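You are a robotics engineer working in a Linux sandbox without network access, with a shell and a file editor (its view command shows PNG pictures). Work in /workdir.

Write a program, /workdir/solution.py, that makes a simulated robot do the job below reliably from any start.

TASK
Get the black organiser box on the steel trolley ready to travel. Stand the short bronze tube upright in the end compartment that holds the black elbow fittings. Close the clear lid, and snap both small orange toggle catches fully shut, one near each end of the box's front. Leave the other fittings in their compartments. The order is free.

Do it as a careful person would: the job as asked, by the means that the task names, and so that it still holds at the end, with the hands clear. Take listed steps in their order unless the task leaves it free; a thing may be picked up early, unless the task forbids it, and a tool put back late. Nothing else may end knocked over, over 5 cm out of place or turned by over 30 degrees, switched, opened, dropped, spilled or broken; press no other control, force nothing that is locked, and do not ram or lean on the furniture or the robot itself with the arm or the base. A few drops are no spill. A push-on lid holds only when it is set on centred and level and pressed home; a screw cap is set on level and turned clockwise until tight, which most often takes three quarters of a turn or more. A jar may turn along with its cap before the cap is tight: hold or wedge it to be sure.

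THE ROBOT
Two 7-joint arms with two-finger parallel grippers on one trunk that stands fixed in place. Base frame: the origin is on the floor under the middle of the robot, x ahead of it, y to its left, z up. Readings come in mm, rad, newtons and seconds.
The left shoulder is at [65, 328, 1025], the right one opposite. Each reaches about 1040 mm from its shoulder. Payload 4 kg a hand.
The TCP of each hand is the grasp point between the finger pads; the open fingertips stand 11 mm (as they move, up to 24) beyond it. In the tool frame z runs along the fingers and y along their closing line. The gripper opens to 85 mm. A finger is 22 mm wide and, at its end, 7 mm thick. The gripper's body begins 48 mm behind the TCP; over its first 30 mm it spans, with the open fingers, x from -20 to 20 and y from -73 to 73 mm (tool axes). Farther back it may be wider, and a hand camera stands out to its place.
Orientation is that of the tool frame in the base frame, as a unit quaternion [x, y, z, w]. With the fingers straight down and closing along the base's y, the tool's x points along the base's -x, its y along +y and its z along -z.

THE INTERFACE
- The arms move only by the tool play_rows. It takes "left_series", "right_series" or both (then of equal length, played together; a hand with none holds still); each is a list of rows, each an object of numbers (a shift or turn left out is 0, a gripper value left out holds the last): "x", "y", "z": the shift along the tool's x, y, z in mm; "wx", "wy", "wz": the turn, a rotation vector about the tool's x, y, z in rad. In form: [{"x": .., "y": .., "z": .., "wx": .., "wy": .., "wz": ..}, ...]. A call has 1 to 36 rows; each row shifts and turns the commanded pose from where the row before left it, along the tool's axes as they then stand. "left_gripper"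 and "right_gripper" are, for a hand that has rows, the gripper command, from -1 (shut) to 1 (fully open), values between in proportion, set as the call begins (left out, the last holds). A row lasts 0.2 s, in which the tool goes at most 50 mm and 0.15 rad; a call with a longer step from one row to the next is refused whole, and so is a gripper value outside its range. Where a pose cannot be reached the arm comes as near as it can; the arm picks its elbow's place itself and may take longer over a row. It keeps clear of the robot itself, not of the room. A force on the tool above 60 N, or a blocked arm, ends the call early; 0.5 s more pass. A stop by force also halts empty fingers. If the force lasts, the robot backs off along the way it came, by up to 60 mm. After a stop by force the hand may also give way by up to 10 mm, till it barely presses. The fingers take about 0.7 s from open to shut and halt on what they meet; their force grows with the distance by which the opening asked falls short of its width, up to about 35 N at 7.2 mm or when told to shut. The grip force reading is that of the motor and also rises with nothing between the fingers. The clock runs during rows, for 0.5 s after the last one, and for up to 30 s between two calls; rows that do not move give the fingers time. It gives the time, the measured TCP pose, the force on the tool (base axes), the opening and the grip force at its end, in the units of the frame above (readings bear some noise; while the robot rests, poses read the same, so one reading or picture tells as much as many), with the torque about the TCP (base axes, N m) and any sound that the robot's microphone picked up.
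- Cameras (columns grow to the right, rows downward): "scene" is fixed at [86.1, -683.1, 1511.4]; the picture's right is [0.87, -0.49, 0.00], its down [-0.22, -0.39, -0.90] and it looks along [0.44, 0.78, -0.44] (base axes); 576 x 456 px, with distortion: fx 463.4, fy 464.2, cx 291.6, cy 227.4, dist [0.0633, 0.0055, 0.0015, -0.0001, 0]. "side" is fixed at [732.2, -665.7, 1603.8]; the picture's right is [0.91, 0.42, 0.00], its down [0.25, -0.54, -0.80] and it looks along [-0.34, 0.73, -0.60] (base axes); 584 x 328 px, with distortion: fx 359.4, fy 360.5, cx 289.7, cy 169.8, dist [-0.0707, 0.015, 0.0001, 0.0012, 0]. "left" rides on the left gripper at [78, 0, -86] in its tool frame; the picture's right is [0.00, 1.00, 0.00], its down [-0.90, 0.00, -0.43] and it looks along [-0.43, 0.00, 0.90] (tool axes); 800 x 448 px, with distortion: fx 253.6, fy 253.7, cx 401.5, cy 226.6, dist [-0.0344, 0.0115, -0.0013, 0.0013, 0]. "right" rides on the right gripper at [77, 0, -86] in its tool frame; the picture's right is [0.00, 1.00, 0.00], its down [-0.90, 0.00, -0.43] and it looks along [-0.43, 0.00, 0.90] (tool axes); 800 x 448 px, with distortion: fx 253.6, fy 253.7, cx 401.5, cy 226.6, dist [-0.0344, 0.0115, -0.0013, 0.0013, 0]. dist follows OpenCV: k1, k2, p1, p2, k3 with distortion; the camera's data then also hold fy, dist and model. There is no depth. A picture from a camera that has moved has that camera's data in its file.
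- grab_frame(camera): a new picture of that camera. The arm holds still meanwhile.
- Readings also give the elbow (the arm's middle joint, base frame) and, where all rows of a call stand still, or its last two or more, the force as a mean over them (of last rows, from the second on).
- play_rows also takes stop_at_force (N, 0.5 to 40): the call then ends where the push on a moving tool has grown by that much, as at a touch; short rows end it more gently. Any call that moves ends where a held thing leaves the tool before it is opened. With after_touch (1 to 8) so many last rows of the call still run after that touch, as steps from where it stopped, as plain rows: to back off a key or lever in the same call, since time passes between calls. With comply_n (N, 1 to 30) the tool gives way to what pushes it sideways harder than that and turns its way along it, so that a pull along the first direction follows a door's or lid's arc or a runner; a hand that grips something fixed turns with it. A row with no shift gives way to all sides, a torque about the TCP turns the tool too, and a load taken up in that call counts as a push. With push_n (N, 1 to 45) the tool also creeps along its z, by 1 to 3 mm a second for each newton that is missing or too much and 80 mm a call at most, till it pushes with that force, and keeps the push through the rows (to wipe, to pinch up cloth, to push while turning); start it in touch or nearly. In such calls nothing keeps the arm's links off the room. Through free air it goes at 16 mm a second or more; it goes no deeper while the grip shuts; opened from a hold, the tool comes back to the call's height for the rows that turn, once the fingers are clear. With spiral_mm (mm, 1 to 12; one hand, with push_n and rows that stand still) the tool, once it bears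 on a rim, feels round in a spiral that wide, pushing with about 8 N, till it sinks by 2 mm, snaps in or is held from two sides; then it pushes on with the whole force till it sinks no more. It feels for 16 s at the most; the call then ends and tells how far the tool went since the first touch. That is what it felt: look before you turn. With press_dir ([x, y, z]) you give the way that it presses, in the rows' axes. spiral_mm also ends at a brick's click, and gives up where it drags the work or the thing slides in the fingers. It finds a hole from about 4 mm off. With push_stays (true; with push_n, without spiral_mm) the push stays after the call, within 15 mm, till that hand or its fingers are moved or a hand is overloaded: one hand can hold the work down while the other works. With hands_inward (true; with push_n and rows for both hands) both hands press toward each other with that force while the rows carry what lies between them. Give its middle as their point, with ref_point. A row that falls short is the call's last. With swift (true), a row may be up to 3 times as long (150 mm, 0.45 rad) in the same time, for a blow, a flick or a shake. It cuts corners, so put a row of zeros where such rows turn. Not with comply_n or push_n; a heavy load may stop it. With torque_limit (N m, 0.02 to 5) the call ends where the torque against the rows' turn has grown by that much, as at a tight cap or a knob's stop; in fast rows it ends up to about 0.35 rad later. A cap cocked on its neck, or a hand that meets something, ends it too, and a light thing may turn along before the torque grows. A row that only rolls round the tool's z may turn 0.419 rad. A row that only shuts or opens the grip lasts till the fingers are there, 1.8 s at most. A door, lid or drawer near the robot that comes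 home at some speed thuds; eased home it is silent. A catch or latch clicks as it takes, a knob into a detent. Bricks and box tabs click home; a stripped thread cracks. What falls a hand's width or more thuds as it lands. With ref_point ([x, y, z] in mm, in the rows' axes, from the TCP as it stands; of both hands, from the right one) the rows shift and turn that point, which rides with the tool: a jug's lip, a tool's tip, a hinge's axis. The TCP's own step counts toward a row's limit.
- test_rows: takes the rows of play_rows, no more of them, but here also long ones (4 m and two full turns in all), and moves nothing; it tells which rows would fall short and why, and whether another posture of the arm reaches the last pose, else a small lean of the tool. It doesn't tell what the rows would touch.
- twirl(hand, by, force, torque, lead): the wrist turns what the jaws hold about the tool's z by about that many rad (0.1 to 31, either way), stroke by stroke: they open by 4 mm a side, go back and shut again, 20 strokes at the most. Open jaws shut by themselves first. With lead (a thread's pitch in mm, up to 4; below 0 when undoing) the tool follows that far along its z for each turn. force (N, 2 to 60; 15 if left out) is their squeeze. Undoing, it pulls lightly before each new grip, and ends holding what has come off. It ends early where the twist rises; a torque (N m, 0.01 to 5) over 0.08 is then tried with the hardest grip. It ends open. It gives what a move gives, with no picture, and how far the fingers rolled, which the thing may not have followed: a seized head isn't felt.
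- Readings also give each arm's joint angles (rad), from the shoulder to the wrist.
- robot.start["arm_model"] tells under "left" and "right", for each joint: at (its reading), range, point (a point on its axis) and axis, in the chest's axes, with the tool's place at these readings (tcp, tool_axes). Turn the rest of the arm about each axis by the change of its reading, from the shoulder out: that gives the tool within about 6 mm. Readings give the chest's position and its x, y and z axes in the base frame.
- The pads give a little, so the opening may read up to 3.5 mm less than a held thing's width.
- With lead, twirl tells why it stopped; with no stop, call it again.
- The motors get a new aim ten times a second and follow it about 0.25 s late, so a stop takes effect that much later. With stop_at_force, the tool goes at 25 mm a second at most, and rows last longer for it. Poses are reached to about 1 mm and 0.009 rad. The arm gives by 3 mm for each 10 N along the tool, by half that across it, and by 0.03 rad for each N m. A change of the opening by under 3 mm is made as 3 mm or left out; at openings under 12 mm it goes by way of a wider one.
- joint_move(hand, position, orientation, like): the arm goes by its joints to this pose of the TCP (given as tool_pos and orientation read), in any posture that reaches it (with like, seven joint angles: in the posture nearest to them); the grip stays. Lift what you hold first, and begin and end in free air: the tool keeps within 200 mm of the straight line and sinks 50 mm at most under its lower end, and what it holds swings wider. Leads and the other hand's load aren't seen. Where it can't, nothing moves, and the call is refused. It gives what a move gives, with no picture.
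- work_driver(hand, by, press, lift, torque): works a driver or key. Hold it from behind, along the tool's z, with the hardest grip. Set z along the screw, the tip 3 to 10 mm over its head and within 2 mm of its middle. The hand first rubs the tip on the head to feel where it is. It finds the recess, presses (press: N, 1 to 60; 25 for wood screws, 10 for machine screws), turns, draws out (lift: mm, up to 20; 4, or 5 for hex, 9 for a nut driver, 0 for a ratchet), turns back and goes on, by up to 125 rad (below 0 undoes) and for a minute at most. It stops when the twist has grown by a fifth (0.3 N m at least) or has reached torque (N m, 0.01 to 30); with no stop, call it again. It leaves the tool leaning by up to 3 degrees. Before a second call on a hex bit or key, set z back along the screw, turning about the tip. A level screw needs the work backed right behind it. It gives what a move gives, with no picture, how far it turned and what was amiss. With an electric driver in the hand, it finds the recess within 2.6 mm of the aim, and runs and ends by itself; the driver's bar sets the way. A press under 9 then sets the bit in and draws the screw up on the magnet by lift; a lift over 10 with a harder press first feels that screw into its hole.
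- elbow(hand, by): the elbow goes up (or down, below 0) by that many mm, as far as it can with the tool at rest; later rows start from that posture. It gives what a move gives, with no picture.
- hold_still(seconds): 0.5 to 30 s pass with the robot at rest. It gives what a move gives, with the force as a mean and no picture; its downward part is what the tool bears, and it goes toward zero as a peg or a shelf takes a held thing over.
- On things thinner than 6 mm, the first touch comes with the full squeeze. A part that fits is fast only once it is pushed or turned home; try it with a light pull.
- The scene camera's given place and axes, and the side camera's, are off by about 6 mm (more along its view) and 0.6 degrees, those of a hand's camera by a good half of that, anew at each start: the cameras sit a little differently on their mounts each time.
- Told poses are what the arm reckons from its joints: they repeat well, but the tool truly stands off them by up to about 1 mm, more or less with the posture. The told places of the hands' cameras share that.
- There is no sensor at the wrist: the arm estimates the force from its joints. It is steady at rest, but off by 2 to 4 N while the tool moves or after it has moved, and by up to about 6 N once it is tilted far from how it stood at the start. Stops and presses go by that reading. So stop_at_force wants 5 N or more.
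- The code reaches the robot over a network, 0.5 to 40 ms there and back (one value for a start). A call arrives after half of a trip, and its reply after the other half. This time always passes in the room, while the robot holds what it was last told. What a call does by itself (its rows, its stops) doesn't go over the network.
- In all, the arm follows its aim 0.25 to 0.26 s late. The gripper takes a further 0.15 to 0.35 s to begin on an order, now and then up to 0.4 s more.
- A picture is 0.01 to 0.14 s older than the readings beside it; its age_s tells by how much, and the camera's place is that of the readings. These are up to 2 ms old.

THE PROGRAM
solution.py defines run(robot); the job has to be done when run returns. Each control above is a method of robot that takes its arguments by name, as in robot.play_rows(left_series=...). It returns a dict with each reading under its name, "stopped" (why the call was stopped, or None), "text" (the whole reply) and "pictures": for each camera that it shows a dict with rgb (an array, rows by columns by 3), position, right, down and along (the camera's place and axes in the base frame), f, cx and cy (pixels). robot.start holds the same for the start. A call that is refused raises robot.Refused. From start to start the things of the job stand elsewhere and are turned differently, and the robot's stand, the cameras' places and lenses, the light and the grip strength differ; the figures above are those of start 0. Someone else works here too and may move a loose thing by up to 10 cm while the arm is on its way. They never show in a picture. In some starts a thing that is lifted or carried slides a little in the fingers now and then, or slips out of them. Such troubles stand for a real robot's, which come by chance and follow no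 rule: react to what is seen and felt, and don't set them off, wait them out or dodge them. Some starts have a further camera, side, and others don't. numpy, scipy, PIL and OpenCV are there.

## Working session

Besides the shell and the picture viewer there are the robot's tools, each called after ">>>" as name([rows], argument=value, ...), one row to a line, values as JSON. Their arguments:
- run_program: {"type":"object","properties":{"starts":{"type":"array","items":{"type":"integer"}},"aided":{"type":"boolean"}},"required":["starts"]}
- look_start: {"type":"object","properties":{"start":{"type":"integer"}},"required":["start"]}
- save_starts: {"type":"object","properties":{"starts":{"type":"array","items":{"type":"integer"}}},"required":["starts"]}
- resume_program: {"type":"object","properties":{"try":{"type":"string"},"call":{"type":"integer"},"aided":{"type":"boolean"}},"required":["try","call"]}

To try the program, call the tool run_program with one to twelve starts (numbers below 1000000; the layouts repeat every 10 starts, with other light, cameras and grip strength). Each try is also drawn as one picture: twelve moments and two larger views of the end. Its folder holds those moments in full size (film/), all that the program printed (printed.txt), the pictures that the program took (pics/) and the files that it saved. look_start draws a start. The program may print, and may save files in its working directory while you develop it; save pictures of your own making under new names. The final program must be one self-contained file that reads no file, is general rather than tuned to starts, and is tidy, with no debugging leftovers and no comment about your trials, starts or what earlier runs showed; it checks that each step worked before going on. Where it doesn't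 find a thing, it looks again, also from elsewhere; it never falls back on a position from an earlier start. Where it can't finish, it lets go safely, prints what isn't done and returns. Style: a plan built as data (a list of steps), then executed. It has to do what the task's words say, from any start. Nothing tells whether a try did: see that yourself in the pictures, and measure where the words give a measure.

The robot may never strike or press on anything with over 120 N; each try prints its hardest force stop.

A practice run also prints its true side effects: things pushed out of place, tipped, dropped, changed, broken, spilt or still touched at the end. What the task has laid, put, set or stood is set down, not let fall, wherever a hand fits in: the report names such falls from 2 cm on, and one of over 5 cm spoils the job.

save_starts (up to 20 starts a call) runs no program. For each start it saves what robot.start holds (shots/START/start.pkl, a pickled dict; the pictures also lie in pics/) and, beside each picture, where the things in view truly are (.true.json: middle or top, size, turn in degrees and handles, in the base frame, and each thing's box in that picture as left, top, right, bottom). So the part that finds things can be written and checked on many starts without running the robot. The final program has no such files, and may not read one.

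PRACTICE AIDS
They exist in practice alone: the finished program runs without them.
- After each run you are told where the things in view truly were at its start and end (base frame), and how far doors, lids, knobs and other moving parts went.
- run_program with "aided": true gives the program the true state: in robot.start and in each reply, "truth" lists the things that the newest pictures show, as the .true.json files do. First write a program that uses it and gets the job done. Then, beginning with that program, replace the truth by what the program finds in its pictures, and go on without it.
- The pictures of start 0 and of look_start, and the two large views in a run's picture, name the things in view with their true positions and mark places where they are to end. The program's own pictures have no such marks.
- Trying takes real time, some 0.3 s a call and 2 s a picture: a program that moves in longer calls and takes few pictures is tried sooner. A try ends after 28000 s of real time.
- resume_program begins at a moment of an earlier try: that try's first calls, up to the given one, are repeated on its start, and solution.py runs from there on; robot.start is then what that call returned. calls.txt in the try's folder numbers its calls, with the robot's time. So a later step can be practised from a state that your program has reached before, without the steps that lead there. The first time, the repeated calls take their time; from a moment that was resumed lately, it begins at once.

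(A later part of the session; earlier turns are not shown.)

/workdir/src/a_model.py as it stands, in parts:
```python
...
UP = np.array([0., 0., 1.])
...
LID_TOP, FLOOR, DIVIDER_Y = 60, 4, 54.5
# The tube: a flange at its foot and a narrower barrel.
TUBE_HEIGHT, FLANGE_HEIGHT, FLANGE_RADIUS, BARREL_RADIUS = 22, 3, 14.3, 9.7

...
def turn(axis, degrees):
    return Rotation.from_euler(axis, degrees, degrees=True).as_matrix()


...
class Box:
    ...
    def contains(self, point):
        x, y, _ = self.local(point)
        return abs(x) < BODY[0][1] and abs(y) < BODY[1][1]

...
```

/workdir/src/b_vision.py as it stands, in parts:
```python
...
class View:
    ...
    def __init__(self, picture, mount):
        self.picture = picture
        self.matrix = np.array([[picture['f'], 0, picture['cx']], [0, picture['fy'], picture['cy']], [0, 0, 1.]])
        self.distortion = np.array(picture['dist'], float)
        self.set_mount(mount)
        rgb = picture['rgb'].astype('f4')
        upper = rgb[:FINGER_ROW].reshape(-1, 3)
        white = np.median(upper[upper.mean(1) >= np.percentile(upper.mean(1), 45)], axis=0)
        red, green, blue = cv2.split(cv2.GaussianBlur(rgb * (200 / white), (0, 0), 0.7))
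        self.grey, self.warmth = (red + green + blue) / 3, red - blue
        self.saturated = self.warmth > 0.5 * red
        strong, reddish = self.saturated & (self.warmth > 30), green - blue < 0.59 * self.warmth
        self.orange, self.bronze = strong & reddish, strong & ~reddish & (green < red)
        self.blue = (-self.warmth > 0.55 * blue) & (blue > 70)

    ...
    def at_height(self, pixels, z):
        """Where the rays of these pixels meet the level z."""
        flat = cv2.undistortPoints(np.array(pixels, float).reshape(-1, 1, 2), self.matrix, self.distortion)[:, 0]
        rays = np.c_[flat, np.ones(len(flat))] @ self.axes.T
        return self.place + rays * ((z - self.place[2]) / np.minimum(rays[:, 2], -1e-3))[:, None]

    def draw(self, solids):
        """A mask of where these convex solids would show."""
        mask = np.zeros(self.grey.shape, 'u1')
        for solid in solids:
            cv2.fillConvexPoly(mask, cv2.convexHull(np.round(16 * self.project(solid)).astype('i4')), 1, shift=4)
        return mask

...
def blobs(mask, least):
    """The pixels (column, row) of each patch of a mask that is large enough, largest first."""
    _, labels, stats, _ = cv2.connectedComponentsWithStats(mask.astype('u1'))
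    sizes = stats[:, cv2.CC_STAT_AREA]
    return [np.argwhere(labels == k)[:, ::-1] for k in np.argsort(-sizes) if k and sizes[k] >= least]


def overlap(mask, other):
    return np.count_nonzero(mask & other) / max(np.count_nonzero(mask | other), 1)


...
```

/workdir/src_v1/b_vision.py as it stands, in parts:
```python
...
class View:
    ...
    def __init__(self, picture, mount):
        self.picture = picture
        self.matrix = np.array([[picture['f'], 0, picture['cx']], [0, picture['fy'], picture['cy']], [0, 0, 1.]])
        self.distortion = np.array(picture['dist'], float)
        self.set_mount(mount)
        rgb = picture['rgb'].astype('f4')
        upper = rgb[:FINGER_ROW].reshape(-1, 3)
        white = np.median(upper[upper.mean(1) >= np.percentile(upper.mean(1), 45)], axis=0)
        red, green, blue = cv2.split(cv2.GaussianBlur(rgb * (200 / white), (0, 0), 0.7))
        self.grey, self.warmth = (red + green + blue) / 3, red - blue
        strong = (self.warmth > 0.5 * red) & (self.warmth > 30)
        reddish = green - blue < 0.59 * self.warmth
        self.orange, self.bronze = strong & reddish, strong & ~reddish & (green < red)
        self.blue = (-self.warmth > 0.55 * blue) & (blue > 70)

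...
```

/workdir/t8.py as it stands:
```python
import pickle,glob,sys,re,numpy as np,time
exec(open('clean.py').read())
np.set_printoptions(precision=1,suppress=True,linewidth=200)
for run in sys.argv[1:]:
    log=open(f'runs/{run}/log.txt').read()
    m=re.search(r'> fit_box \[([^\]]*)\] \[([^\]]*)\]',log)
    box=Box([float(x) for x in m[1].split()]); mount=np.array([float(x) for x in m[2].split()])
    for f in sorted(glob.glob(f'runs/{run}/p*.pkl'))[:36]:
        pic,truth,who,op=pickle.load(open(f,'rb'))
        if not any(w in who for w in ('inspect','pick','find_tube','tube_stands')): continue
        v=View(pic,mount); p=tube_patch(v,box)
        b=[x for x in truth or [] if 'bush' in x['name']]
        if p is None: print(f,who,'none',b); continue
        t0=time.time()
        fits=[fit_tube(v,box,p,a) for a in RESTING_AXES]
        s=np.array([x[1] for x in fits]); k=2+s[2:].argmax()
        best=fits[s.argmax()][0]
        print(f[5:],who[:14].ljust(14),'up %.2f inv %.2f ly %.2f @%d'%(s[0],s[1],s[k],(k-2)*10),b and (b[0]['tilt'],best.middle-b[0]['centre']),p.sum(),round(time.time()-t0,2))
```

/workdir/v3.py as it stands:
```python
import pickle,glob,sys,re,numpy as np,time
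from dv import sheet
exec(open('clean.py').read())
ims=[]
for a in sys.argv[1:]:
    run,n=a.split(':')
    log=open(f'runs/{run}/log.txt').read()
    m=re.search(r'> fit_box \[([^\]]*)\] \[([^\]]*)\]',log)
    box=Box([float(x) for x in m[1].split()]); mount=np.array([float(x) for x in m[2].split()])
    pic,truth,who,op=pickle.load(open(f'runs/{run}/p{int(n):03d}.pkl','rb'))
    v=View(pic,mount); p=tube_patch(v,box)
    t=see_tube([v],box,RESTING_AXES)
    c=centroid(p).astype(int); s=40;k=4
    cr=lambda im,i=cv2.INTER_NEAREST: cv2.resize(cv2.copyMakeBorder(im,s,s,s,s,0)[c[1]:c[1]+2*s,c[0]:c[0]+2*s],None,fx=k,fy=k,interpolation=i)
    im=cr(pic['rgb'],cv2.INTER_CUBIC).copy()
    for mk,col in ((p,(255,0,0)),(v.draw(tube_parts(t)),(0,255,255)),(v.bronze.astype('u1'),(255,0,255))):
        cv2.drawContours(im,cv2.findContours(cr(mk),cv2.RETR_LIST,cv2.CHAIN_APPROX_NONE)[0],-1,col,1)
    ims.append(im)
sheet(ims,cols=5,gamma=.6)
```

View /workdir/pics/a.png

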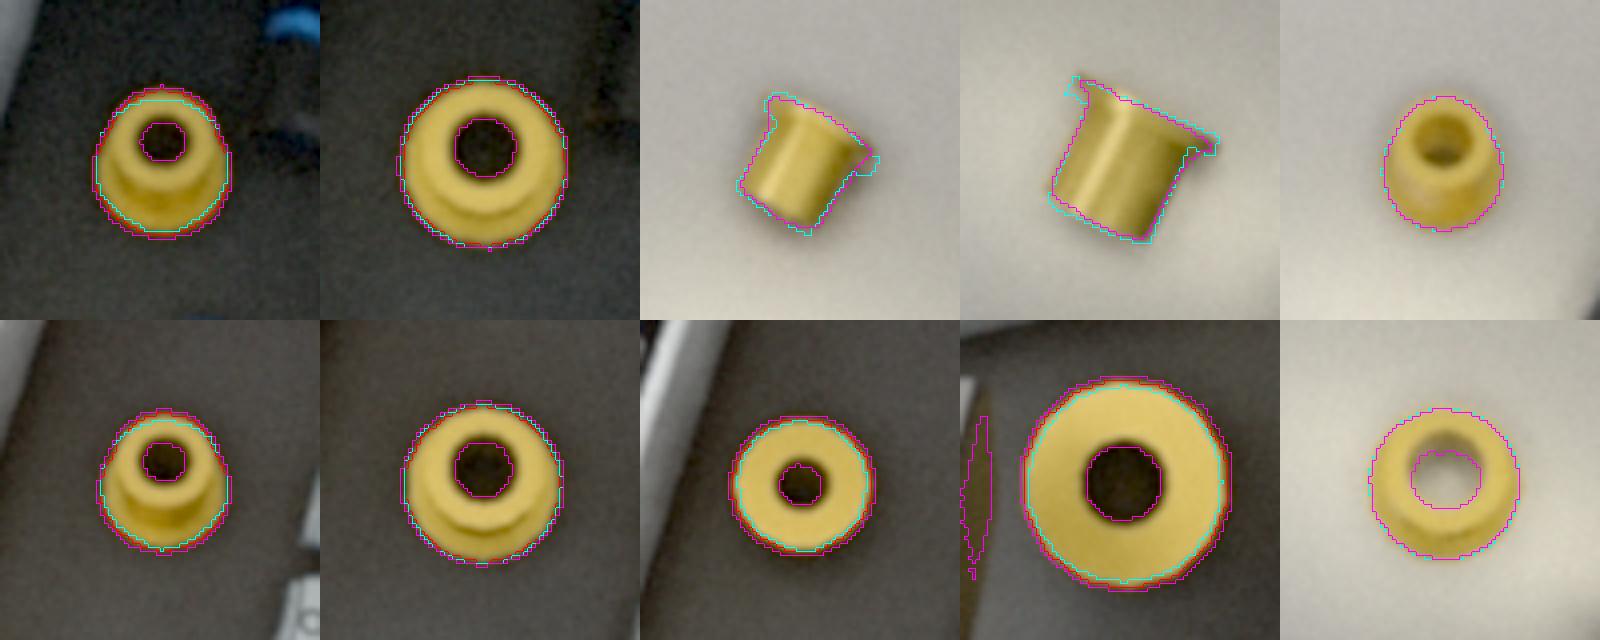

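```bash
cd /workdir; cat > src/c_tube.py <<'E'
Tube = namedtuple('Tube', 'middle axis')  # the axis points from the flange to the barrel's end

# The tube rests on its flange, on its head, or on its side with the flange's end raised.
RESTING_AXES = [UP, -UP] + [turn('z', yaw) @ turn('y', 100) @ UP for yaw in range(0, 360, 10)]


def tube_rims(tube, radius, *levels):
    """Points on circles round the tube's axis, at these levels over its base."""
    around = np.radians(np.arange(0, 360, 15))
    ring = radius * np.c_[np.cos(around), np.sin(around)] @ np.linalg.svd(tube.axis[None])[2][1:]
    return np.vstack([tube.middle + (level - TUBE_HEIGHT / 2) * tube.axis + ring for level in levels])


def tube_parts(tube):
    return [tube_rims(tube, FLANGE_RADIUS, 0, FLANGE_HEIGHT), tube_rims(tube, BARREL_RADIUS, 0, TUBE_HEIGHT)]


def foot_of(tube):
    """The point under the tube's middle on the level that it rests on."""
    return np.r_[tube.middle[:2], tube.middle[2] - TUBE_HEIGHT / 2]


def off_upright(axis):
    return np.degrees(np.arccos(np.clip(axis[2], -1, 1)))


def centroid(mask):
    moments = cv2.moments(mask)
    return np.array([moments['m10'], moments['m01']]) / max(moments['m00'], 1)


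def fit_tube(view, box, patch, axis):
    """Place a tube with this axis so that it covers the patch; also gives how well it does."""
    level = box.origin[2] + TUBE_HEIGHT / 2
    level += FLOOR * box.contains(view.at_height(centroid(patch), level)[0])
    seen = view.at_height(centroid(patch), level)[0]
    tube = Tube(seen, axis)
    for _ in range(2):
        drawn = view.draw(tube_parts(tube))
        tube = Tube(tube.middle + seen - view.at_height(centroid(drawn), level)[0], axis)
    return tube, overlap(drawn, patch)


def bore_contrast(view, tube, patch):
    """How much duller the patch is where this tube would show its bore; 0 if that faces sideways."""
    facing = tube.axis @ (view.place - tube.middle) / np.linalg.norm(view.place - tube.middle)
    mouth = view.draw([tube_rims(tube, BORE_RADIUS, TUBE_HEIGHT if facing > 0 else 0)])
    if abs(facing) < 0.7 or not mouth.any():
        return 0
    shine = view.grey + view.warmth
    return 1 - shine[mouth > 0].mean() / shine[patch > 0].mean()


def tube_patch(view, box):
    """A mask of the bronze patch near the box that is most like the tube in size and shape, or None."""
    square = np.ones((5, 5), 'u1')
    best, likeness = None, 0.35
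    for pixels in blobs(cv2.morphologyEx(view.bronze.astype('u1'), cv2.MORPH_CLOSE, square), 50)[:8]:
        if pixels.min() == 0 or pixels[:, 0].max() == view.grey.shape[1] - 1:
            continue
        # The lit core and the shaded rim around it, cut off halfway between their colour and the ground's.
        warmth = view.warmth[pixels[:, 1], pixels[:, 0]]
        lit, core = np.percentile(warmth, 90), np.zeros(view.grey.shape, 'u1')
        core[pixels[:, 1], pixels[:, 0]] = warmth > 0.4 * lit
        near = cv2.dilate(core, square, iterations=2)
        excess = view.warmth - np.median(view.warmth[cv2.dilate(near, square) > near])
        patch = near & ~view.orange & (excess > np.maximum(0.48 * cv2.dilate(excess, square), 0.18 * lit))
        patch = binary_fill_holes(cv2.morphologyEx(patch, cv2.MORPH_CLOSE, square[:3, :3])).astype('u1')
        tube, match = fit_tube(view, box, patch, UP)
        if match > likeness and np.linalg.norm(tube.middle - box.origin) < 650:
            best, likeness = patch, match
    return best


def see_tube(views, box, axes=(UP,)):
    """The tube where the last view shows it, with that one of the axes which suits all views best; or None."""
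    patches = [tube_patch(view, box) for view in views]
    if any(patch is None for patch in patches):
        return None
    tubes, scores = [], np.zeros(len(axes))
    for view, patch in zip(views, patches):
        tubes, matches = zip(*(fit_tube(view, box, patch, axis) for axis in axes))
        scores += np.array(matches) + [0.5 * bore_contrast(view, tube, patch) for tube in tubes]
    return tubes[np.argmax(scores)]


E
python3 - <<'E'
def sub(f,a,b):
    s=open(f).read(); assert s.count(a)==1,(f,a,s.count(a)); open(f,'w').write(s.replace(a,b))
sub('src/a_model.py','TUBE_HEIGHT, FLANGE_HEIGHT, FLANGE_RADIUS, BARREL_RADIUS = 22, 3, 14.3, 9.7','TUBE_HEIGHT, FLANGE_HEIGHT = 22, 3\nFLANGE_RADIUS, BARREL_RADIUS, BORE_RADIUS = 14.7, 10, 6')
sub('src/b_vision.py','''        self.saturated = self.warmth > 0.5 * red
        strong, reddish = self.saturated & (self.warmth > 30), green - blue < 0.59 * self.warmth
''','''        strong = (self.warmth > 0.5 * red) & (self.warmth > 30)
        reddish = green - blue < 0.59 * self.warmth
''')
sub('t8.py',"""        best=fits[s.argmax()][0]
""","""        c=np.array([bore_contrast(v,x[0],p) for x in fits[:2]])
        best=see_tube([v],box,RESTING_AXES)
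""")
sub('t8.py',"""'up %.2f inv %.2f ly %.2f @%d'%(s[0],s[1],s[k],(k-2)*10)""","""'up %.2f%+.2f inv %.2f%+.2f ly %.2f @%d (%.2f)'%(s[0],c[0]/2,s[1],c[1]/2,s[k],(k-2)*10,s[2+(k+16)%36]),'OK ' if b and abs(off_upright(best.axis)-b[0]['tilt'])<20 else 'BAD'""")
sub('t8.py',"('inspect','pick','find_tube','tube_stands')","('inspect',)")
sub('t8.py',"[:36]","[:60]")
E
./build.sh;  python3 t8.py 010_start1 010_start3 010_start9 009_start3 009_start1 009_start6| cut -c1-140; python3 v3.py 010_start1:{56,59,116,119,25} 010_start9:147 009_start1:{56,61} 009_start3:56 010_start1:28
```

```text
977 clean.py
010_start1/p025.pkl look_at_tube<i up 0.97+0.11 inv 0.88+0.05 ly 0.83 @20 (0.74) OK  (0, array([ 0.6,  1.6, -2.5])) 809 0.16
010_start1/p028.pkl look_at_tube<i up 0.96+0.16 inv 0.78+0.11 ly 0.76 @110 (0.75) OK  (0, array([-0.1,  1.4, -2.5])) 1158 0.17
010_start1/p056.pkl look_at_tube<i up 0.91+0.34 inv 0.92+0.12 ly 0.84 @10 (0.72) OK  (0, array([ 1. ,  1.6, -2.5])) 915 0.15
010_start1/p059.pkl look_at_tube<i up 0.94+0.39 inv 0.87+0.29 ly 0.77 @0 (0.69) OK  (0, array([ 0. ,  1.6, -2.5])) 1285 0.16
010_start1/p076.pkl look_at_tube<i up 0.92+0.32 inv 0.91+0.12 ly 0.86 @10 (0.71) OK  (0, array([ 1.3,  1.8, -2.5])) 910 0.16
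010_start1/p079.pkl look_at_tube<i up 0.94+0.39 inv 0.87+0.29 ly 0.76 @0 (0.69) OK  (0, array([ 0.4,  1.7, -2.5])) 1297 0.16
010_start1/p116.pkl look_at_tube<i up 0.76-0.10 inv 0.72-0.11 ly 0.89 @170 (0.69) OK  (100, array([-0.5,  1.3, -2.5])) 669 0.16
010_start1/p119.pkl look_at_tube<i up 0.73-0.08 inv 0.61-0.07 ly 0.89 @180 (0.71) OK  (100, array([-0.7,  2. , -2.5])) 917 0.17
010_start1/p147.pkl look_at_tube<i up 0.76-0.10 inv 0.72-0.10 ly 0.91 @170 (0.69) OK  (100, array([-0.2,  1. , -2.5])) 668 0.2
010_start1/p150.pkl look_at_tube<i up 0.73-0.07 inv 0.62-0.07 ly 0.89 @170 (0.73) OK  (100, array([-0.7,  1.4, -2.5])) 924 0.16
010_start1/p178.pkl look_at_tube<i up 0.75-0.10 inv 0.71-0.11 ly 0.90 @170 (0.69) OK  (100, array([-0. ,  1.8, -2.5])) 667 0.15
010_start1/p181.pkl look_at_tube<i up 0.73-0.07 inv 0.62-0.07 ly 0.89 @170 (0.73) OK  (100, array([-0.2,  2.1, -2.5])) 923 0.15
010_start1/p209.pkl look_at_tube<i up 0.75-0.06 inv 0.70-0.10 ly 0.89 @150 (0.72) OK  (100, array([-0.9,  0.7, -2.5])) 677 0.15
010_start1/p212.pkl look_at_tube<i up 0.73-0.07 inv 0.62-0.07 ly 0.88 @150 (0.75) OK  (100, array([-1.2,  1.8, -2.5])) 944 0.15
010_start1/p241.pkl look_at_tube<i up 0.77-0.09 inv 0.74-0.11 ly 0.91 @180 (0.71) OK  (100, array([-0.3,  1.6, -2.5])) 698 0.15
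010_start1/p244.pkl look_at_tube<i up 0.78-0.10 inv 0.74-0.11 ly 0.90 @170 (0.71) OK  (100, array([-0.4,  1.2, -2.5])) 1006 0.15
010_start1/p272.pkl look_at_tube<i up 0.77-0.04 inv 0.75-0.09 ly 0.92 @210 (0.71) OK  (100, array([ 0.5,  1.7, -2.5])) 727 0.15
010_start1/p275.pkl look_at_tube<i up 0.76-0.04 inv 0.74-0.08 ly 0.93 @210 (0.71) OK  (100, array([ 0.2,  1.7, -2.5])) 1002 0.18
010_start3/p025.pkl look_at_tube<i up 0.96+0.09 inv 0.87+0.04 ly 0.83 @30 (0.74) OK  (0, array([ 1.5,  0.8, -1.2])) 745 0.16
010_start3/p028.pkl look_at_tube<i up 0.95+0.16 inv 0.79+0.11 ly 0.76 @50 (0.73) OK  (0, array([ 0.9,  0.1, -1.2])) 1039 0.15
010_start3/p059.pkl look_at_tube<i up 0.95+0.32 inv 0.93+0.13 ly 0.84 @20 (0.72) OK  (0, array([ 2.1,  0. , -1.2])) 810 0.14
010_start3/p062.pkl look_at_tube<i up 0.96+0.37 inv 0.86+0.27 ly 0.77 @10 (0.70) OK  (0, array([ 1.6, -0.4, -1.2])) 1136 0.19
010_start9/p025.pkl look_at_tube<i up 0.97+0.11 inv 0.87+0.04 ly 0.83 @20 (0.74) OK  (0, array([ 0.6,  1.4, -3. ])) 760 0.19
010_start9/p028.pkl look_at_tube<i up 0.97+0.18 inv 0.79+0.12 ly 0.76 @260 (0.74) OK  (0, array([ 0.4,  1.2, -3. ])) 1048 0.17
010_start9/p056.pkl look_at_tube<i up 0.95+0.32 inv 0.91+0.12 ly 0.84 @0 (0.72) OK  (0, array([ 1.2,  0.6, -3. ])) 813 0.15
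010_start9/p059.pkl look_at_tube<i up 0.97+0.40 inv 0.86+0.28 ly 0.77 @20 (0.70) OK  (0, array([ 0.5,  0.7, -3. ])) 1143 0.14
010_start9/p076.pkl look_at_tube<i up 0.96+0.33 inv 0.92+0.13 ly 0.84 @0 (0.72) OK  (0, array([ 1. ,  0.9, -3. ])) 822 0.17
010_start9/p079.pkl look_at_tube<i up 0.97+0.40 inv 0.85+0.28 ly 0.77 @340 (0.70) OK  (0, array([ 0.4,  0.5, -3. ])) 1135 0.17
010_start9/p116.pkl look_at_tube<i up 0.75-0.11 inv 0.74-0.12 ly 0.92 @170 (0.70) OK  (100, array([-0.3,  0.9, -3. ])) 644 0.15
010_start9/p119.pkl look_at_tube<i up 0.72-0.10 inv 0.61-0.10 ly 0.88 @170 (0.71) OK  (100, array([-0.3,  1.3, -3. ])) 827 0.15
010_start9/p147.pkl look_at_tube<i up 0.73-0.03 inv 0.67-0.08 ly 0.90 @250 (0.70) OK  (100, array([ 0.1,  1.7, -3. ])) 590 0.15
010_start9/p150.pkl look_at_tube<i up 0.72-0.04 inv 0.63-0.05 ly 0.90 @250 (0.73) OK  (100, array([-0.2,  1.2, -3. ])) 855 0.15
010_start9/p186.pkl look_at_tube<i up 0.96+0.11 inv 0.87+0.04 ly 0.83 @10 (0.73) OK  (0, array([ 0.,  1., -3.])) 748 0.15
010_start9/p189.pkl look_at_tube<i up 0.95+0.17 inv 0.78+0.12 ly 0.76 @0 (0.73) OK  (0, array([-0.3,  0.8, -3. ])) 1052 0.16
010_start9/p217.pkl look_at_tube<i up 0.95+0.31 inv 0.91+0.12 ly 0.85 @0 (0.72) OK  (0, array([ 1.2,  0.1, -3. ])) 815 0.16
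010_start9/p220.pkl look_at_tube<i up 0.97+0.40 inv 0.85+0.28 ly 0.76 @320 (0.70) OK  (0, array([ 0.2,  0.3, -3. ])) 1128 0.16
010_start9/p237.pkl look_at_tube<i up 0.95+0.31 inv 0.91+0.12 ly 0.84 @0 (0.72) OK  (0, array([ 0.7,  0.5, -3. ])) 804 0.13
010_start9/p240.pkl look_at_tube<i up 0.97+0.41 inv 0.85+0.28 ly 0.76 @330 (0.71) OK  (0, array([ 0.4,  0.5, -3. ])) 1133 0.16
010_start9/p281.pkl look_at_tube<i up 0.75-0.09 inv 0.73-0.12 ly 0.93 @210 (0.70) OK  (100, array([-0.2,  1.7, -3. ])) 633 0.18
010_start9/p284.pkl look_at_tube<i up 0.72-0.07 inv 0.62-0.08 ly 0.93 @210 (0.70) OK  (100, array([-0.4,  1.4, -3. ])) 853 0.22
009_start3/p026.pkl inspect_tube<s up 0.96+0.10 inv 0.87+0.04 ly 0.82 @30 (0.74) OK  (0, array([ 1.4,  0.8, -2.3])) 745 0.14
009_start3/p056.pkl inspect_tube<s up 0.87+0.12 inv 0.97+0.36 ly 0.79 @20 (0.72) OK  (180, array([ 1.6,  0.1, -2.3])) 885 0.15
009_start1/p026.pkl inspect_tube<s up 0.96+0.12 inv 0.88+0.05 ly 0.82 @20 (0.74) OK  (0, array([ 0.9,  1.3, -2.7])) 819 0.17
009_start1/p056.pkl inspect_tube<s up 0.70+0.01 inv 0.66-0.17 ly 0.80 @310 (0.75) OK  (100, array([ 2.3, -0.9, -2.7])) 617 0.15
009_start1/p082.pkl inspect_tube<s up 0.67+0.03 inv 0.63-0.14 ly 0.78 @130 (0.77) OK  (100, array([ 1.9, -0.2, -2.7])) 582 0.16
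009_start1/p108.pkl inspect_tube<s up 0.69+0.02 inv 0.65-0.15 ly 0.78 @310 (0.77) OK  (100, array([ 2.9, -1.4, -2.7])) 596 0.16
009_start1/p134.pkl inspect_tube<s up 0.69+0.02 inv 0.65-0.15 ly 0.78 @310 (0.76) OK  (100, array([ 2.6, -1.6, -2.7])) 597 0.16
009_start1/p160.pkl inspect_tube<s up 0.70+0.02 inv 0.66-0.16 ly 0.79 @310 (0.76) OK  (100, array([ 2.4, -1. , -2.7])) 608 0.15
009_start1/p186.pkl inspect_tube<s up 0.70+0.01 inv 0.66-0.16 ly 0.80 @310 (0.75) OK  (100, array([ 2.8, -1.3, -2.7])) 610 0.17
009_start1/p212.pkl inspect_tube<s up 0.68+0.03 inv 0.63-0.15 ly 0.78 @300 (0.77) OK  (100, array([ 2.4, -1.4, -2.7])) 591 0.16
009_start6/p026.pkl inspect_tube<s up 0.97+0.06 inv 0.86+0.05 ly 0.82 @30 (0.72) OK  (0, array([ 0.4,  3.3, -2.7])) 772 0.16
```

View /workdir/pics/a.png

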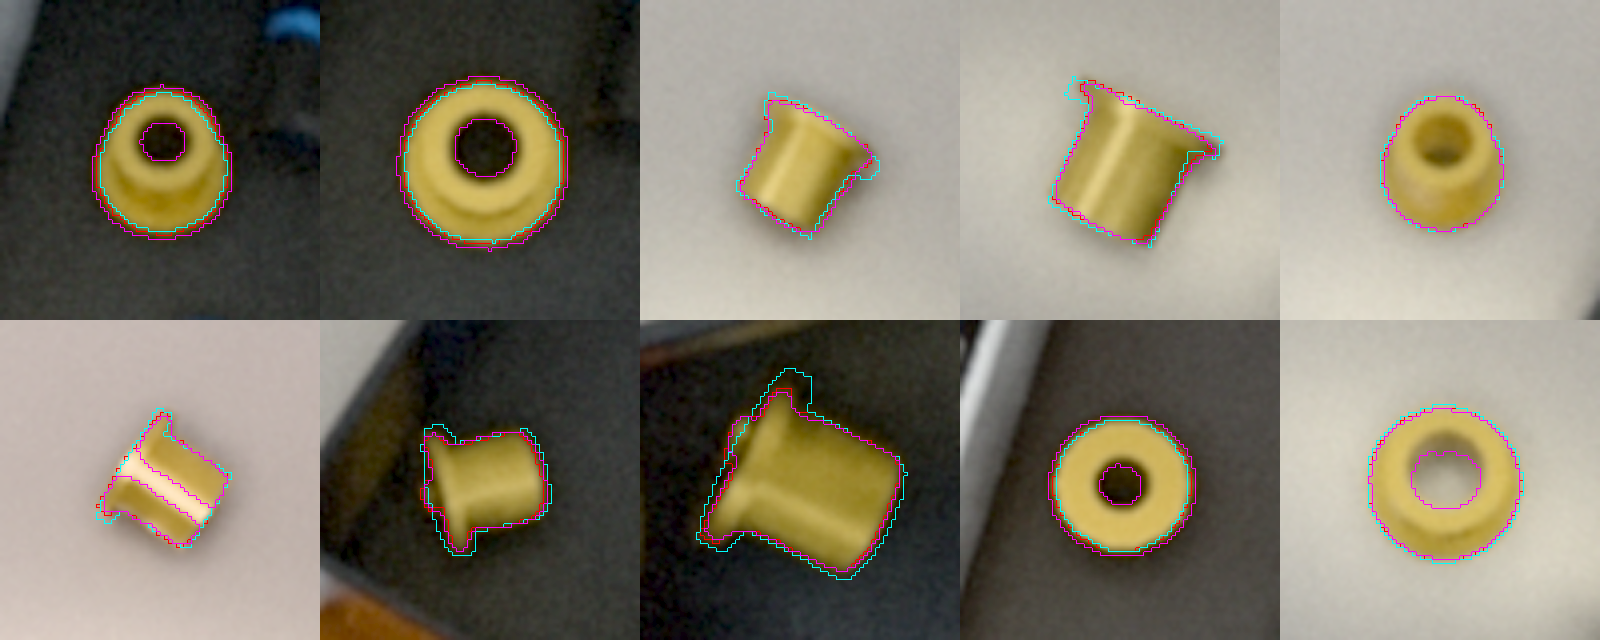

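```bash
cd /workdir && ls && cat build.sh && wc -l src/* && cat src/a_model.py src/b_vision.py
```

```text
build.sh
cam.py
clean.py
dims.pkl
dv.py
exp1.py
exp2.py
exp3.py
exp4.py
exp5.py
fitdev.py
kin.py
layouts.pkl
lg.sh
lib.py
lib2.py
mont.py
o.txt
pics
pr.sh
runs
shots
solution.py
src
src_v1
start0
t1.py
t2.py
t3.py
t4.py
t5.py
t6.py
t7.py
t8.py
t9.py
truth.py
v1.py
v2.py
v3.py
v4.py
vis.py
#!/bin/bash
cd /workdir
cat src/[a-f]_*.py > clean.py
if [ "$1" = clean ]; then cp clean.py solution.py; else cat clean.py src/z_dev.py $1 > solution.py; fi
python3 -c "import ast;ast.parse(open('solution.py').read())"; wc -l clean.py
  139 src/a_model.py
  199 src/b_vision.py
   86 src/c_tube.py
  102 src/d_arms.py
  414 src/e_job.py
   37 src/f_plan.py
   51 src/z_dev.py
 1028 total
"""Get the organiser box ready to travel: tube in with the elbows, lid closed, both catches snapped.

Lengths are in mm and angles in degrees. The box frame has its origin under the middle of the box,
x toward the hinge, y to the left and z up. Sides are -1 for the right end and +1 for the left.
"""
import itertools
from collections import namedtuple

import cv2
import numpy as np
from scipy.ndimage import binary_fill_holes, map_coordinates
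from scipy.optimize import least_squares
from scipy.spatial import ConvexHull, cKDTree
from scipy.spatial.transform import Rotation

RIGHT, LEFT = -1, 1
HANDS = {RIGHT: 'right', LEFT: 'left'}
UP = np.array([0., 0., 1.])

# The organiser, as (x, y, z) extents in its own frame; catch and lid parts about their pivots.
BODY = (-109.8, 108.9), (-164.4, 164.4), (0, 44.1)
HANDLE = (-123.1, -113.3), (-76.3, 76.3), (20.9, 39.8)
CATCH_PLATE = (-13.6, -10.8), (-26.9, 26.9), (-13.4, 35.2)
CATCH_HOOK = (-13.9, 0.4), (-27.9, 27.9), (31.9, 34.9)
CATCH_X, CATCH_Y, CATCH_Z = -106, 125, 30
LID = (-223, 0), (-165, 165), (0, 13)
HINGE = np.array([112., 0., 46.])
LID_TOP, FLOOR, DIVIDER_Y = 60, 4, 54.5

# The tube: a flange at its foot and a narrower barrel.
TUBE_HEIGHT, FLANGE_HEIGHT = 22, 3
FLANGE_RADIUS, BARREL_RADIUS, BORE_RADIUS = 14.7, 10, 6


class Trouble(Exception):
    """Something did not go as planned; the message says what."""


# ---------------------------------------------------------------------------------------- geometry

def turn(axis, degrees):
    return Rotation.from_euler(axis, degrees, degrees=True).as_matrix()


def heading(yaw):
    return turn('z', yaw)[:, 0]


def bearing(vector):
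    return np.degrees(np.arctan2(vector[1], vector[0]))


def aim(yaw, tilt, roll=0):
    """Tool axes with the fingers leaning from straight down toward the heading yaw, camera ahead."""
    return turn('z', yaw) @ turn('y', -tilt) @ np.diag([1., -1., -1.]) @ turn('z', roll)


def finger_reach(opening):
    """How far the fingertips stand beyond the TCP; they swing forward on their links as they close."""
    return np.sqrt(57.5 ** 2 - (opening / 2 - 5.7) ** 2) - 33


def tips_at(point, axes, opening=0):
    """The tool pose that puts the middle between the fingertips on a point."""
    return point - finger_reach(opening) * axes[:, 2], axes


def shifted(pose, shift):
    return pose[0] + shift, pose[1]


def corners(extents):
    return np.array(list(itertools.product(*extents)), float)


def filled(extents, spacing=5):
    return corners([np.linspace(a, b, int(np.ceil((b - a) / spacing)) + 1) for a, b in extents])


def hand_balls(opening):
    """The gripper as balls (x, y, z, radius) about the middle between its fingertips."""
    balls = [(0, 0, -95, 24), (0, 0, -140, 42), (0, 0, -200, 48), (0, 0, -270, 52)]
    balls += [(76, y, -122, 21) for y in (-15, 15)]
    for side in (-1, 1):
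        balls += [(x, side * (opening / 2 + 3.5), z, 4) for x in (-7, 0, 7) for z in (-4, -12, -20, -28, -36)]
        balls += [(0, side * (opening / 2 + out), z, r) for out, z, r in ((8, -48, 13), (16, -64, 16))]
        balls.append((0, side * 48, -92, 21))
    return np.array(balls)


def clearance(obstacles, pose, opening):
    """The least gap between the gripper at this pose and a tree of obstacle points."""
    place, axes = pose
    balls = hand_balls(opening)
    centres = place + (balls[:, :3] + (0, 0, finger_reach(opening))) @ axes.T
    return np.min(obstacles.query(centres)[0] - balls[:, 3])


class Box:
    """The organiser's pose and shape. The state is x, y, z, yaw and the angles of the two catches."""

    def __init__(self, state):
        self.state = np.array(state, float)
        self.origin, self.yaw = self.state[:3], self.state[3]
        self.axes = turn('z', self.yaw)
        self.catch = {RIGHT: self.state[4], LEFT: self.state[5]}

    def world(self, points):
        return self.origin + np.asarray(points, float) @ self.axes.T

    def at(self, x, y, z):
        return self.world((x, y, z))

    def local(self, points):
        return (points - self.origin) @ self.axes

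    def on_lid(self, angle, points):
        return self.world(HINGE + np.asarray(points, float) @ turn('y', angle).T)

    def on_catch(self, side, angle, points):
        return self.world(np.asarray(points, float) @ turn('y', -angle).T + (CATCH_X, side * CATCH_Y, CATCH_Z))

    def orange_parts(self, sample=corners):
        return [self.world(sample(HANDLE))] + [self.on_catch(side, self.catch[side], sample(part))
                                               for side in HANDS for part in (CATCH_PLATE, CATCH_HOOK)]

    def contains(self, point):
        x, y, _ = self.local(point)
        return abs(x) < BODY[0][1] and abs(y) < BODY[1][1]

    def solid_points(self, lid_angle):
        """Points on the walls, the dividers, the lid, the handle and the catches."""
        length, width, height = BODY
        walls = [((x, x), width, height) for x in length]
        walls += [(length, (y, y), height) for y in (*width, -DIVIDER_Y, DIVIDER_Y)]
        return np.vstack([self.world(filled(wall)) for wall in walls] + self.orange_parts(filled)
                         + [self.on_lid(lid_angle, filled(LID))])


# ------------------------------------------------------------------------------------------ vision

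FINGER_ROW = 245  # the fingers fill the hand camera's picture below this row


class View:
    """A hand camera picture. The mount is the camera's error of place and axes, in its own axes."""

    def __init__(self, picture, mount):
        self.picture = picture
        self.matrix = np.array([[picture['f'], 0, picture['cx']], [0, picture['fy'], picture['cy']], [0, 0, 1.]])
        self.distortion = np.array(picture['dist'], float)
        self.set_mount(mount)
        rgb = picture['rgb'].astype('f4')
        upper = rgb[:FINGER_ROW].reshape(-1, 3)
        white = np.median(upper[upper.mean(1) >= np.percentile(upper.mean(1), 45)], axis=0)
        red, green, blue = cv2.split(cv2.GaussianBlur(rgb * (200 / white), (0, 0), 0.7))
        self.grey, self.warmth = (red + green + blue) / 3, red - blue
        strong = (self.warmth > 0.5 * red) & (self.warmth > 30)
        reddish = green - blue < 0.59 * self.warmth
        self.orange, self.bronze = strong & reddish, strong & ~reddish & (green < red)
        self.blue = (-self.warmth > 0.55 * blue) & (blue > 70)

    def set_mount(self, mount):
        told = np.array([self.picture[key] for key in ('right', 'down', 'along')]).T
        self.place = np.array(self.picture['position']) + told @ mount[:3]
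        self.axes = told @ Rotation.from_rotvec(mount[3:], degrees=True).as_matrix()

    def project(self, points):
        seen = (points - self.place) @ self.axes
        seen[:, 2] = np.maximum(seen[:, 2], 0.3 * np.hypot(seen[:, 0], seen[:, 1]))
        return cv2.projectPoints(seen, np.zeros(3), np.zeros(3), self.matrix, self.distortion)[0][:, 0]

    def at_height(self, pixels, z):
        """Where the rays of these pixels meet the level z."""
        flat = cv2.undistortPoints(np.array(pixels, float).reshape(-1, 1, 2), self.matrix, self.distortion)[:, 0]
        rays = np.c_[flat, np.ones(len(flat))] @ self.axes.T
        return self.place + rays * ((z - self.place[2]) / np.minimum(rays[:, 2], -1e-3))[:, None]

    def draw(self, solids):
        """A mask of where these convex solids would show."""
        mask = np.zeros(self.grey.shape, 'u1')
        for solid in solids:
            cv2.fillConvexPoly(mask, cv2.convexHull(np.round(16 * self.project(solid)).astype('i4')), 1, shift=4)
        return mask

    def shows(self, pixels):
        return np.all((pixels > 3) & (pixels < (self.grey.shape[1] - 4, FINGER_ROW)), axis=1)

    def outline(self, solid, spacing):
        """Samples of a convex solid's outline: their weights on its corners, pixels and outward normals."""
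        seen = (solid - self.place) @ self.axes
        hull = ConvexHull(seen[:, :2] / np.maximum(seen[:, 2:], 1)).vertices
        unit, weights, along = np.eye(len(solid)), [], []
        for a, b in zip(hull, np.roll(hull, -1)):
            for share in np.linspace(0, 1, int(np.linalg.norm(solid[a] - solid[b]) / spacing) + 2)[1:-1]:
                weights.append(unit[a] * (1 - share) + unit[b] * share)
                along.append(solid[b] - solid[a])
        weights = np.array(weights)
        pixels = self.project(weights @ solid)
        tangent = self.project(weights @ solid + 0.01 * np.array(along)) - pixels
        normals = tangent[:, ::-1] * (1, -1) / np.maximum(np.linalg.norm(tangent, axis=1), 1e-9)[:, None]
        keep = self.shows(pixels)
        return weights[keep], pixels[keep], normals[keep]


def sample(image, pixels):
    return map_coordinates(image.astype('f4'), [pixels[..., 1], pixels[..., 0]], order=1, mode='nearest')


def blobs(mask, least):
    """The pixels (column, row) of each patch of a mask that is large enough, largest first."""
    _, labels, stats, _ = cv2.connectedComponentsWithStats(mask.astype('u1'))
    sizes = stats[:, cv2.CC_STAT_AREA]
    return [np.argwhere(labels == k)[:, ::-1] for k in np.argsort(-sizes) if k and sizes[k] >= least]


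def overlap(mask, other):
    return np.count_nonzero(mask & other) / max(np.count_nonzero(mask | other), 1)


def guess_box(view, table=None):
    """A rough box from the bright orange patch that best passes for its handle, or None.

    The handle's known length gives the height of the trolley's top, if that is not known yet.
    """
    if not view.orange.any():
        return None
    bright = view.orange & (view.warmth > 0.5 * np.percentile(view.warmth[view.orange], 90))
    guesses = []
    for patch in blobs(bright, 100)[:5]:
        rays = view.at_height(patch, view.place[2] - 1) - view.place
        along = np.linalg.svd(rays - rays.mean(0), full_matrices=False)[2][0]
        drop = np.ptp(HANDLE[1]) / np.ptp(rays @ along) + 3 if table is None else view.place[2] - table - 35
        yaw = bearing(along * np.sign(along[1])) - 90
        origin = view.place + drop * rays.mean(0) - turn('z', yaw) @ (np.mean(HANDLE[0]), 0, 35)
        guesses += [Box([*origin, yaw, *angles]) for angles in itertools.product(range(0, 70, 15), repeat=2)]
    matches = [overlap(view.draw(box.orange_parts()), view.orange) for box in guesses]
    return guesses[np.argmax(matches)] if max(matches, default=0) > 0.3 else None


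def find_edges(view, solid, dark, reach):
    """The picture's edges within reach of a dark or orange solid's outline, and how many were sought."""
    weights, pixels, normals = view.outline(solid, 12 if dark else 6)
    offsets = np.arange(-reach - 2, reach + 2.1, 0.5)
    across = pixels[:, None] + offsets[None, :, None] * normals[:, None]
    grey, warmth, orange = (sample(image, across) for image in (view.grey, view.warmth, view.orange))
    if dark:
        profile, plausible = -grey, (grey[:, :-8] < 70) & (grey[:, 8:] > 85) & (warmth[:, 8:] < 40)
    else:
        profile, plausible = warmth, (orange[:, :-8] > 0.5) & ((orange[:, 8:] < 0.5) | (warmth[:, 8:] < 0.5 * warmth[:, :-8]))
    drop, offsets = profile[:, 3:-5] - profile[:, 5:-3], offsets[4:-4]
    score = plausible * drop * (1 - 0.5 * np.abs(offsets) / reach)
    best = np.clip(score.argmax(1), 1, len(offsets) - 2)
    before, peak, after = (drop[np.arange(len(best)), best + k] for k in (-1, 0, 1))
    offset = offsets[best] + 0.25 * np.clip((after - before) / np.maximum(2 * peak - before - after, 1e-3), -2, 2)
    found = score.max(1) > 10
    return weights[found], (pixels + offset[:, None] * normals)[found], normals[found], len(found)


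def fit_box(views, box, mount, calibrate=False, body=True):
    """Fit the box's outline to the pictures; with calibrate, also its height and the camera's mount.

    Returns the box, the mount and the share of the outline that lies on edges of the pictures.
    """
    loose = 1 if calibrate else 1e-3
    spread = np.r_[30, 30, 30 * loose, 10, 30, 30, loose * np.array([1.5, 1.5, 2, 0.18, 0.18, 0.18])]
    start, change = np.r_[box.state, mount], np.zeros(12)

    def pose(change):
        state = start + change * spread
        for view in views:
            view.set_mount(state[6:])
        model = Box(state[:6])
        return [model.world(corners(BODY))] * body + model.orange_parts()

    def misses(change):
        solids = pose(change)
        return np.concatenate([np.sum((view.project(weights @ solids[k]) - pixels) * normals, axis=1)
                               for view, k, weights, pixels, normals, _ in edges if len(pixels)] + [[]])

    def costs(change):
        miss, scale = misses(change), reach / 4
        return np.r_[np.sign(miss) * scale * np.sqrt(np.log1p((miss / scale) ** 2)), change]

    for reach in (12, 8, 4, 3):
        edges = [(view, k, *find_edges(view, solid, body and k == 0, reach))
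                 for k, solid in enumerate(pose(change)) for view in views]
        change = least_squares(costs, change, max_nfev=8).x
    support = np.sum(np.abs(misses(change)) < 1.5) / max(sum(edge[-1] for edge in edges), 1)
    state = start + change * spread
    return Box(state[:6]), state[6:], support


def lid_covers(view, box):
    """Whether the milky lid hides the dark inside of the box."""
    pixels = view.project(box.world(filled(((-90, 90), (-145, 145), (40, 40)), 10)))
    dark = sample(view.grey, pixels[view.shows(pixels)]) < 70
    return np.sum(dark) < 0.05 * len(dark)


def lid_angle(views, box):
    """The angle at which the open lid's outline lies best on colour edges."""
    def contrast(angle):
        steps = []
        for view in views:
            _, pixels, normals = view.outline(box.on_lid(angle, corners(LID)), 8)
            inner, outer = pixels - 2 * normals, pixels + 2 * normals
            steps.append(np.clip(sample(view.warmth, outer) - sample(view.warmth, inner), -12, 12))
        return np.sum(np.concatenate(steps)) / max(sum(map(len, steps)), 1)

    return max(range(15, 106), key=contrast)


def elbow_side(view, box):
    """The end whose blue collars are seen edge-on, as those of lying elbows are, or None."""
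    votes = dict.fromkeys(HANDS, 0)
    for patch in blobs(view.blue, 10):
        points = box.local(view.at_height(patch, box.origin[2] + 20))
        x, y, _ = points.mean(0)
        if abs(x) < BODY[0][1] and DIVIDER_Y < abs(y) < BODY[1][1]:
            narrow, wide = np.linalg.eigvalsh(np.cov(points[:, :2].T))
            votes[np.sign(y)] += 1 if wide > 3 * narrow else -1
    best = max(votes, key=votes.get)
    return best if votes[best] > max(votes[-best], 0) else None


def clutter(view, levels):
    """Points at these levels on the rays of all sharp edges, save the tube's: whatever may be in the way."""
    smooth = cv2.GaussianBlur(view.grey, (0, 0), 1)
    slope = np.hypot(cv2.Sobel(smooth, -1, 1, 0), cv2.Sobel(smooth, -1, 0, 1)) / 8
    sharp = (slope > 6) | view.blue
    for patch in blobs(view.bronze, 30):
        tube = cv2.fillConvexPoly(np.zeros(sharp.shape, 'u1'), cv2.convexHull(patch.astype('i4')), 1)
        sharp &= cv2.dilate(tube, np.ones((13, 13), 'u1')) == 0
    pixels = np.argwhere(sharp[:FINGER_ROW])[:, ::-1]
    return np.vstack([view.at_height(pixels, z) for z in levels]) if len(pixels) else np.empty((0, 3))
```

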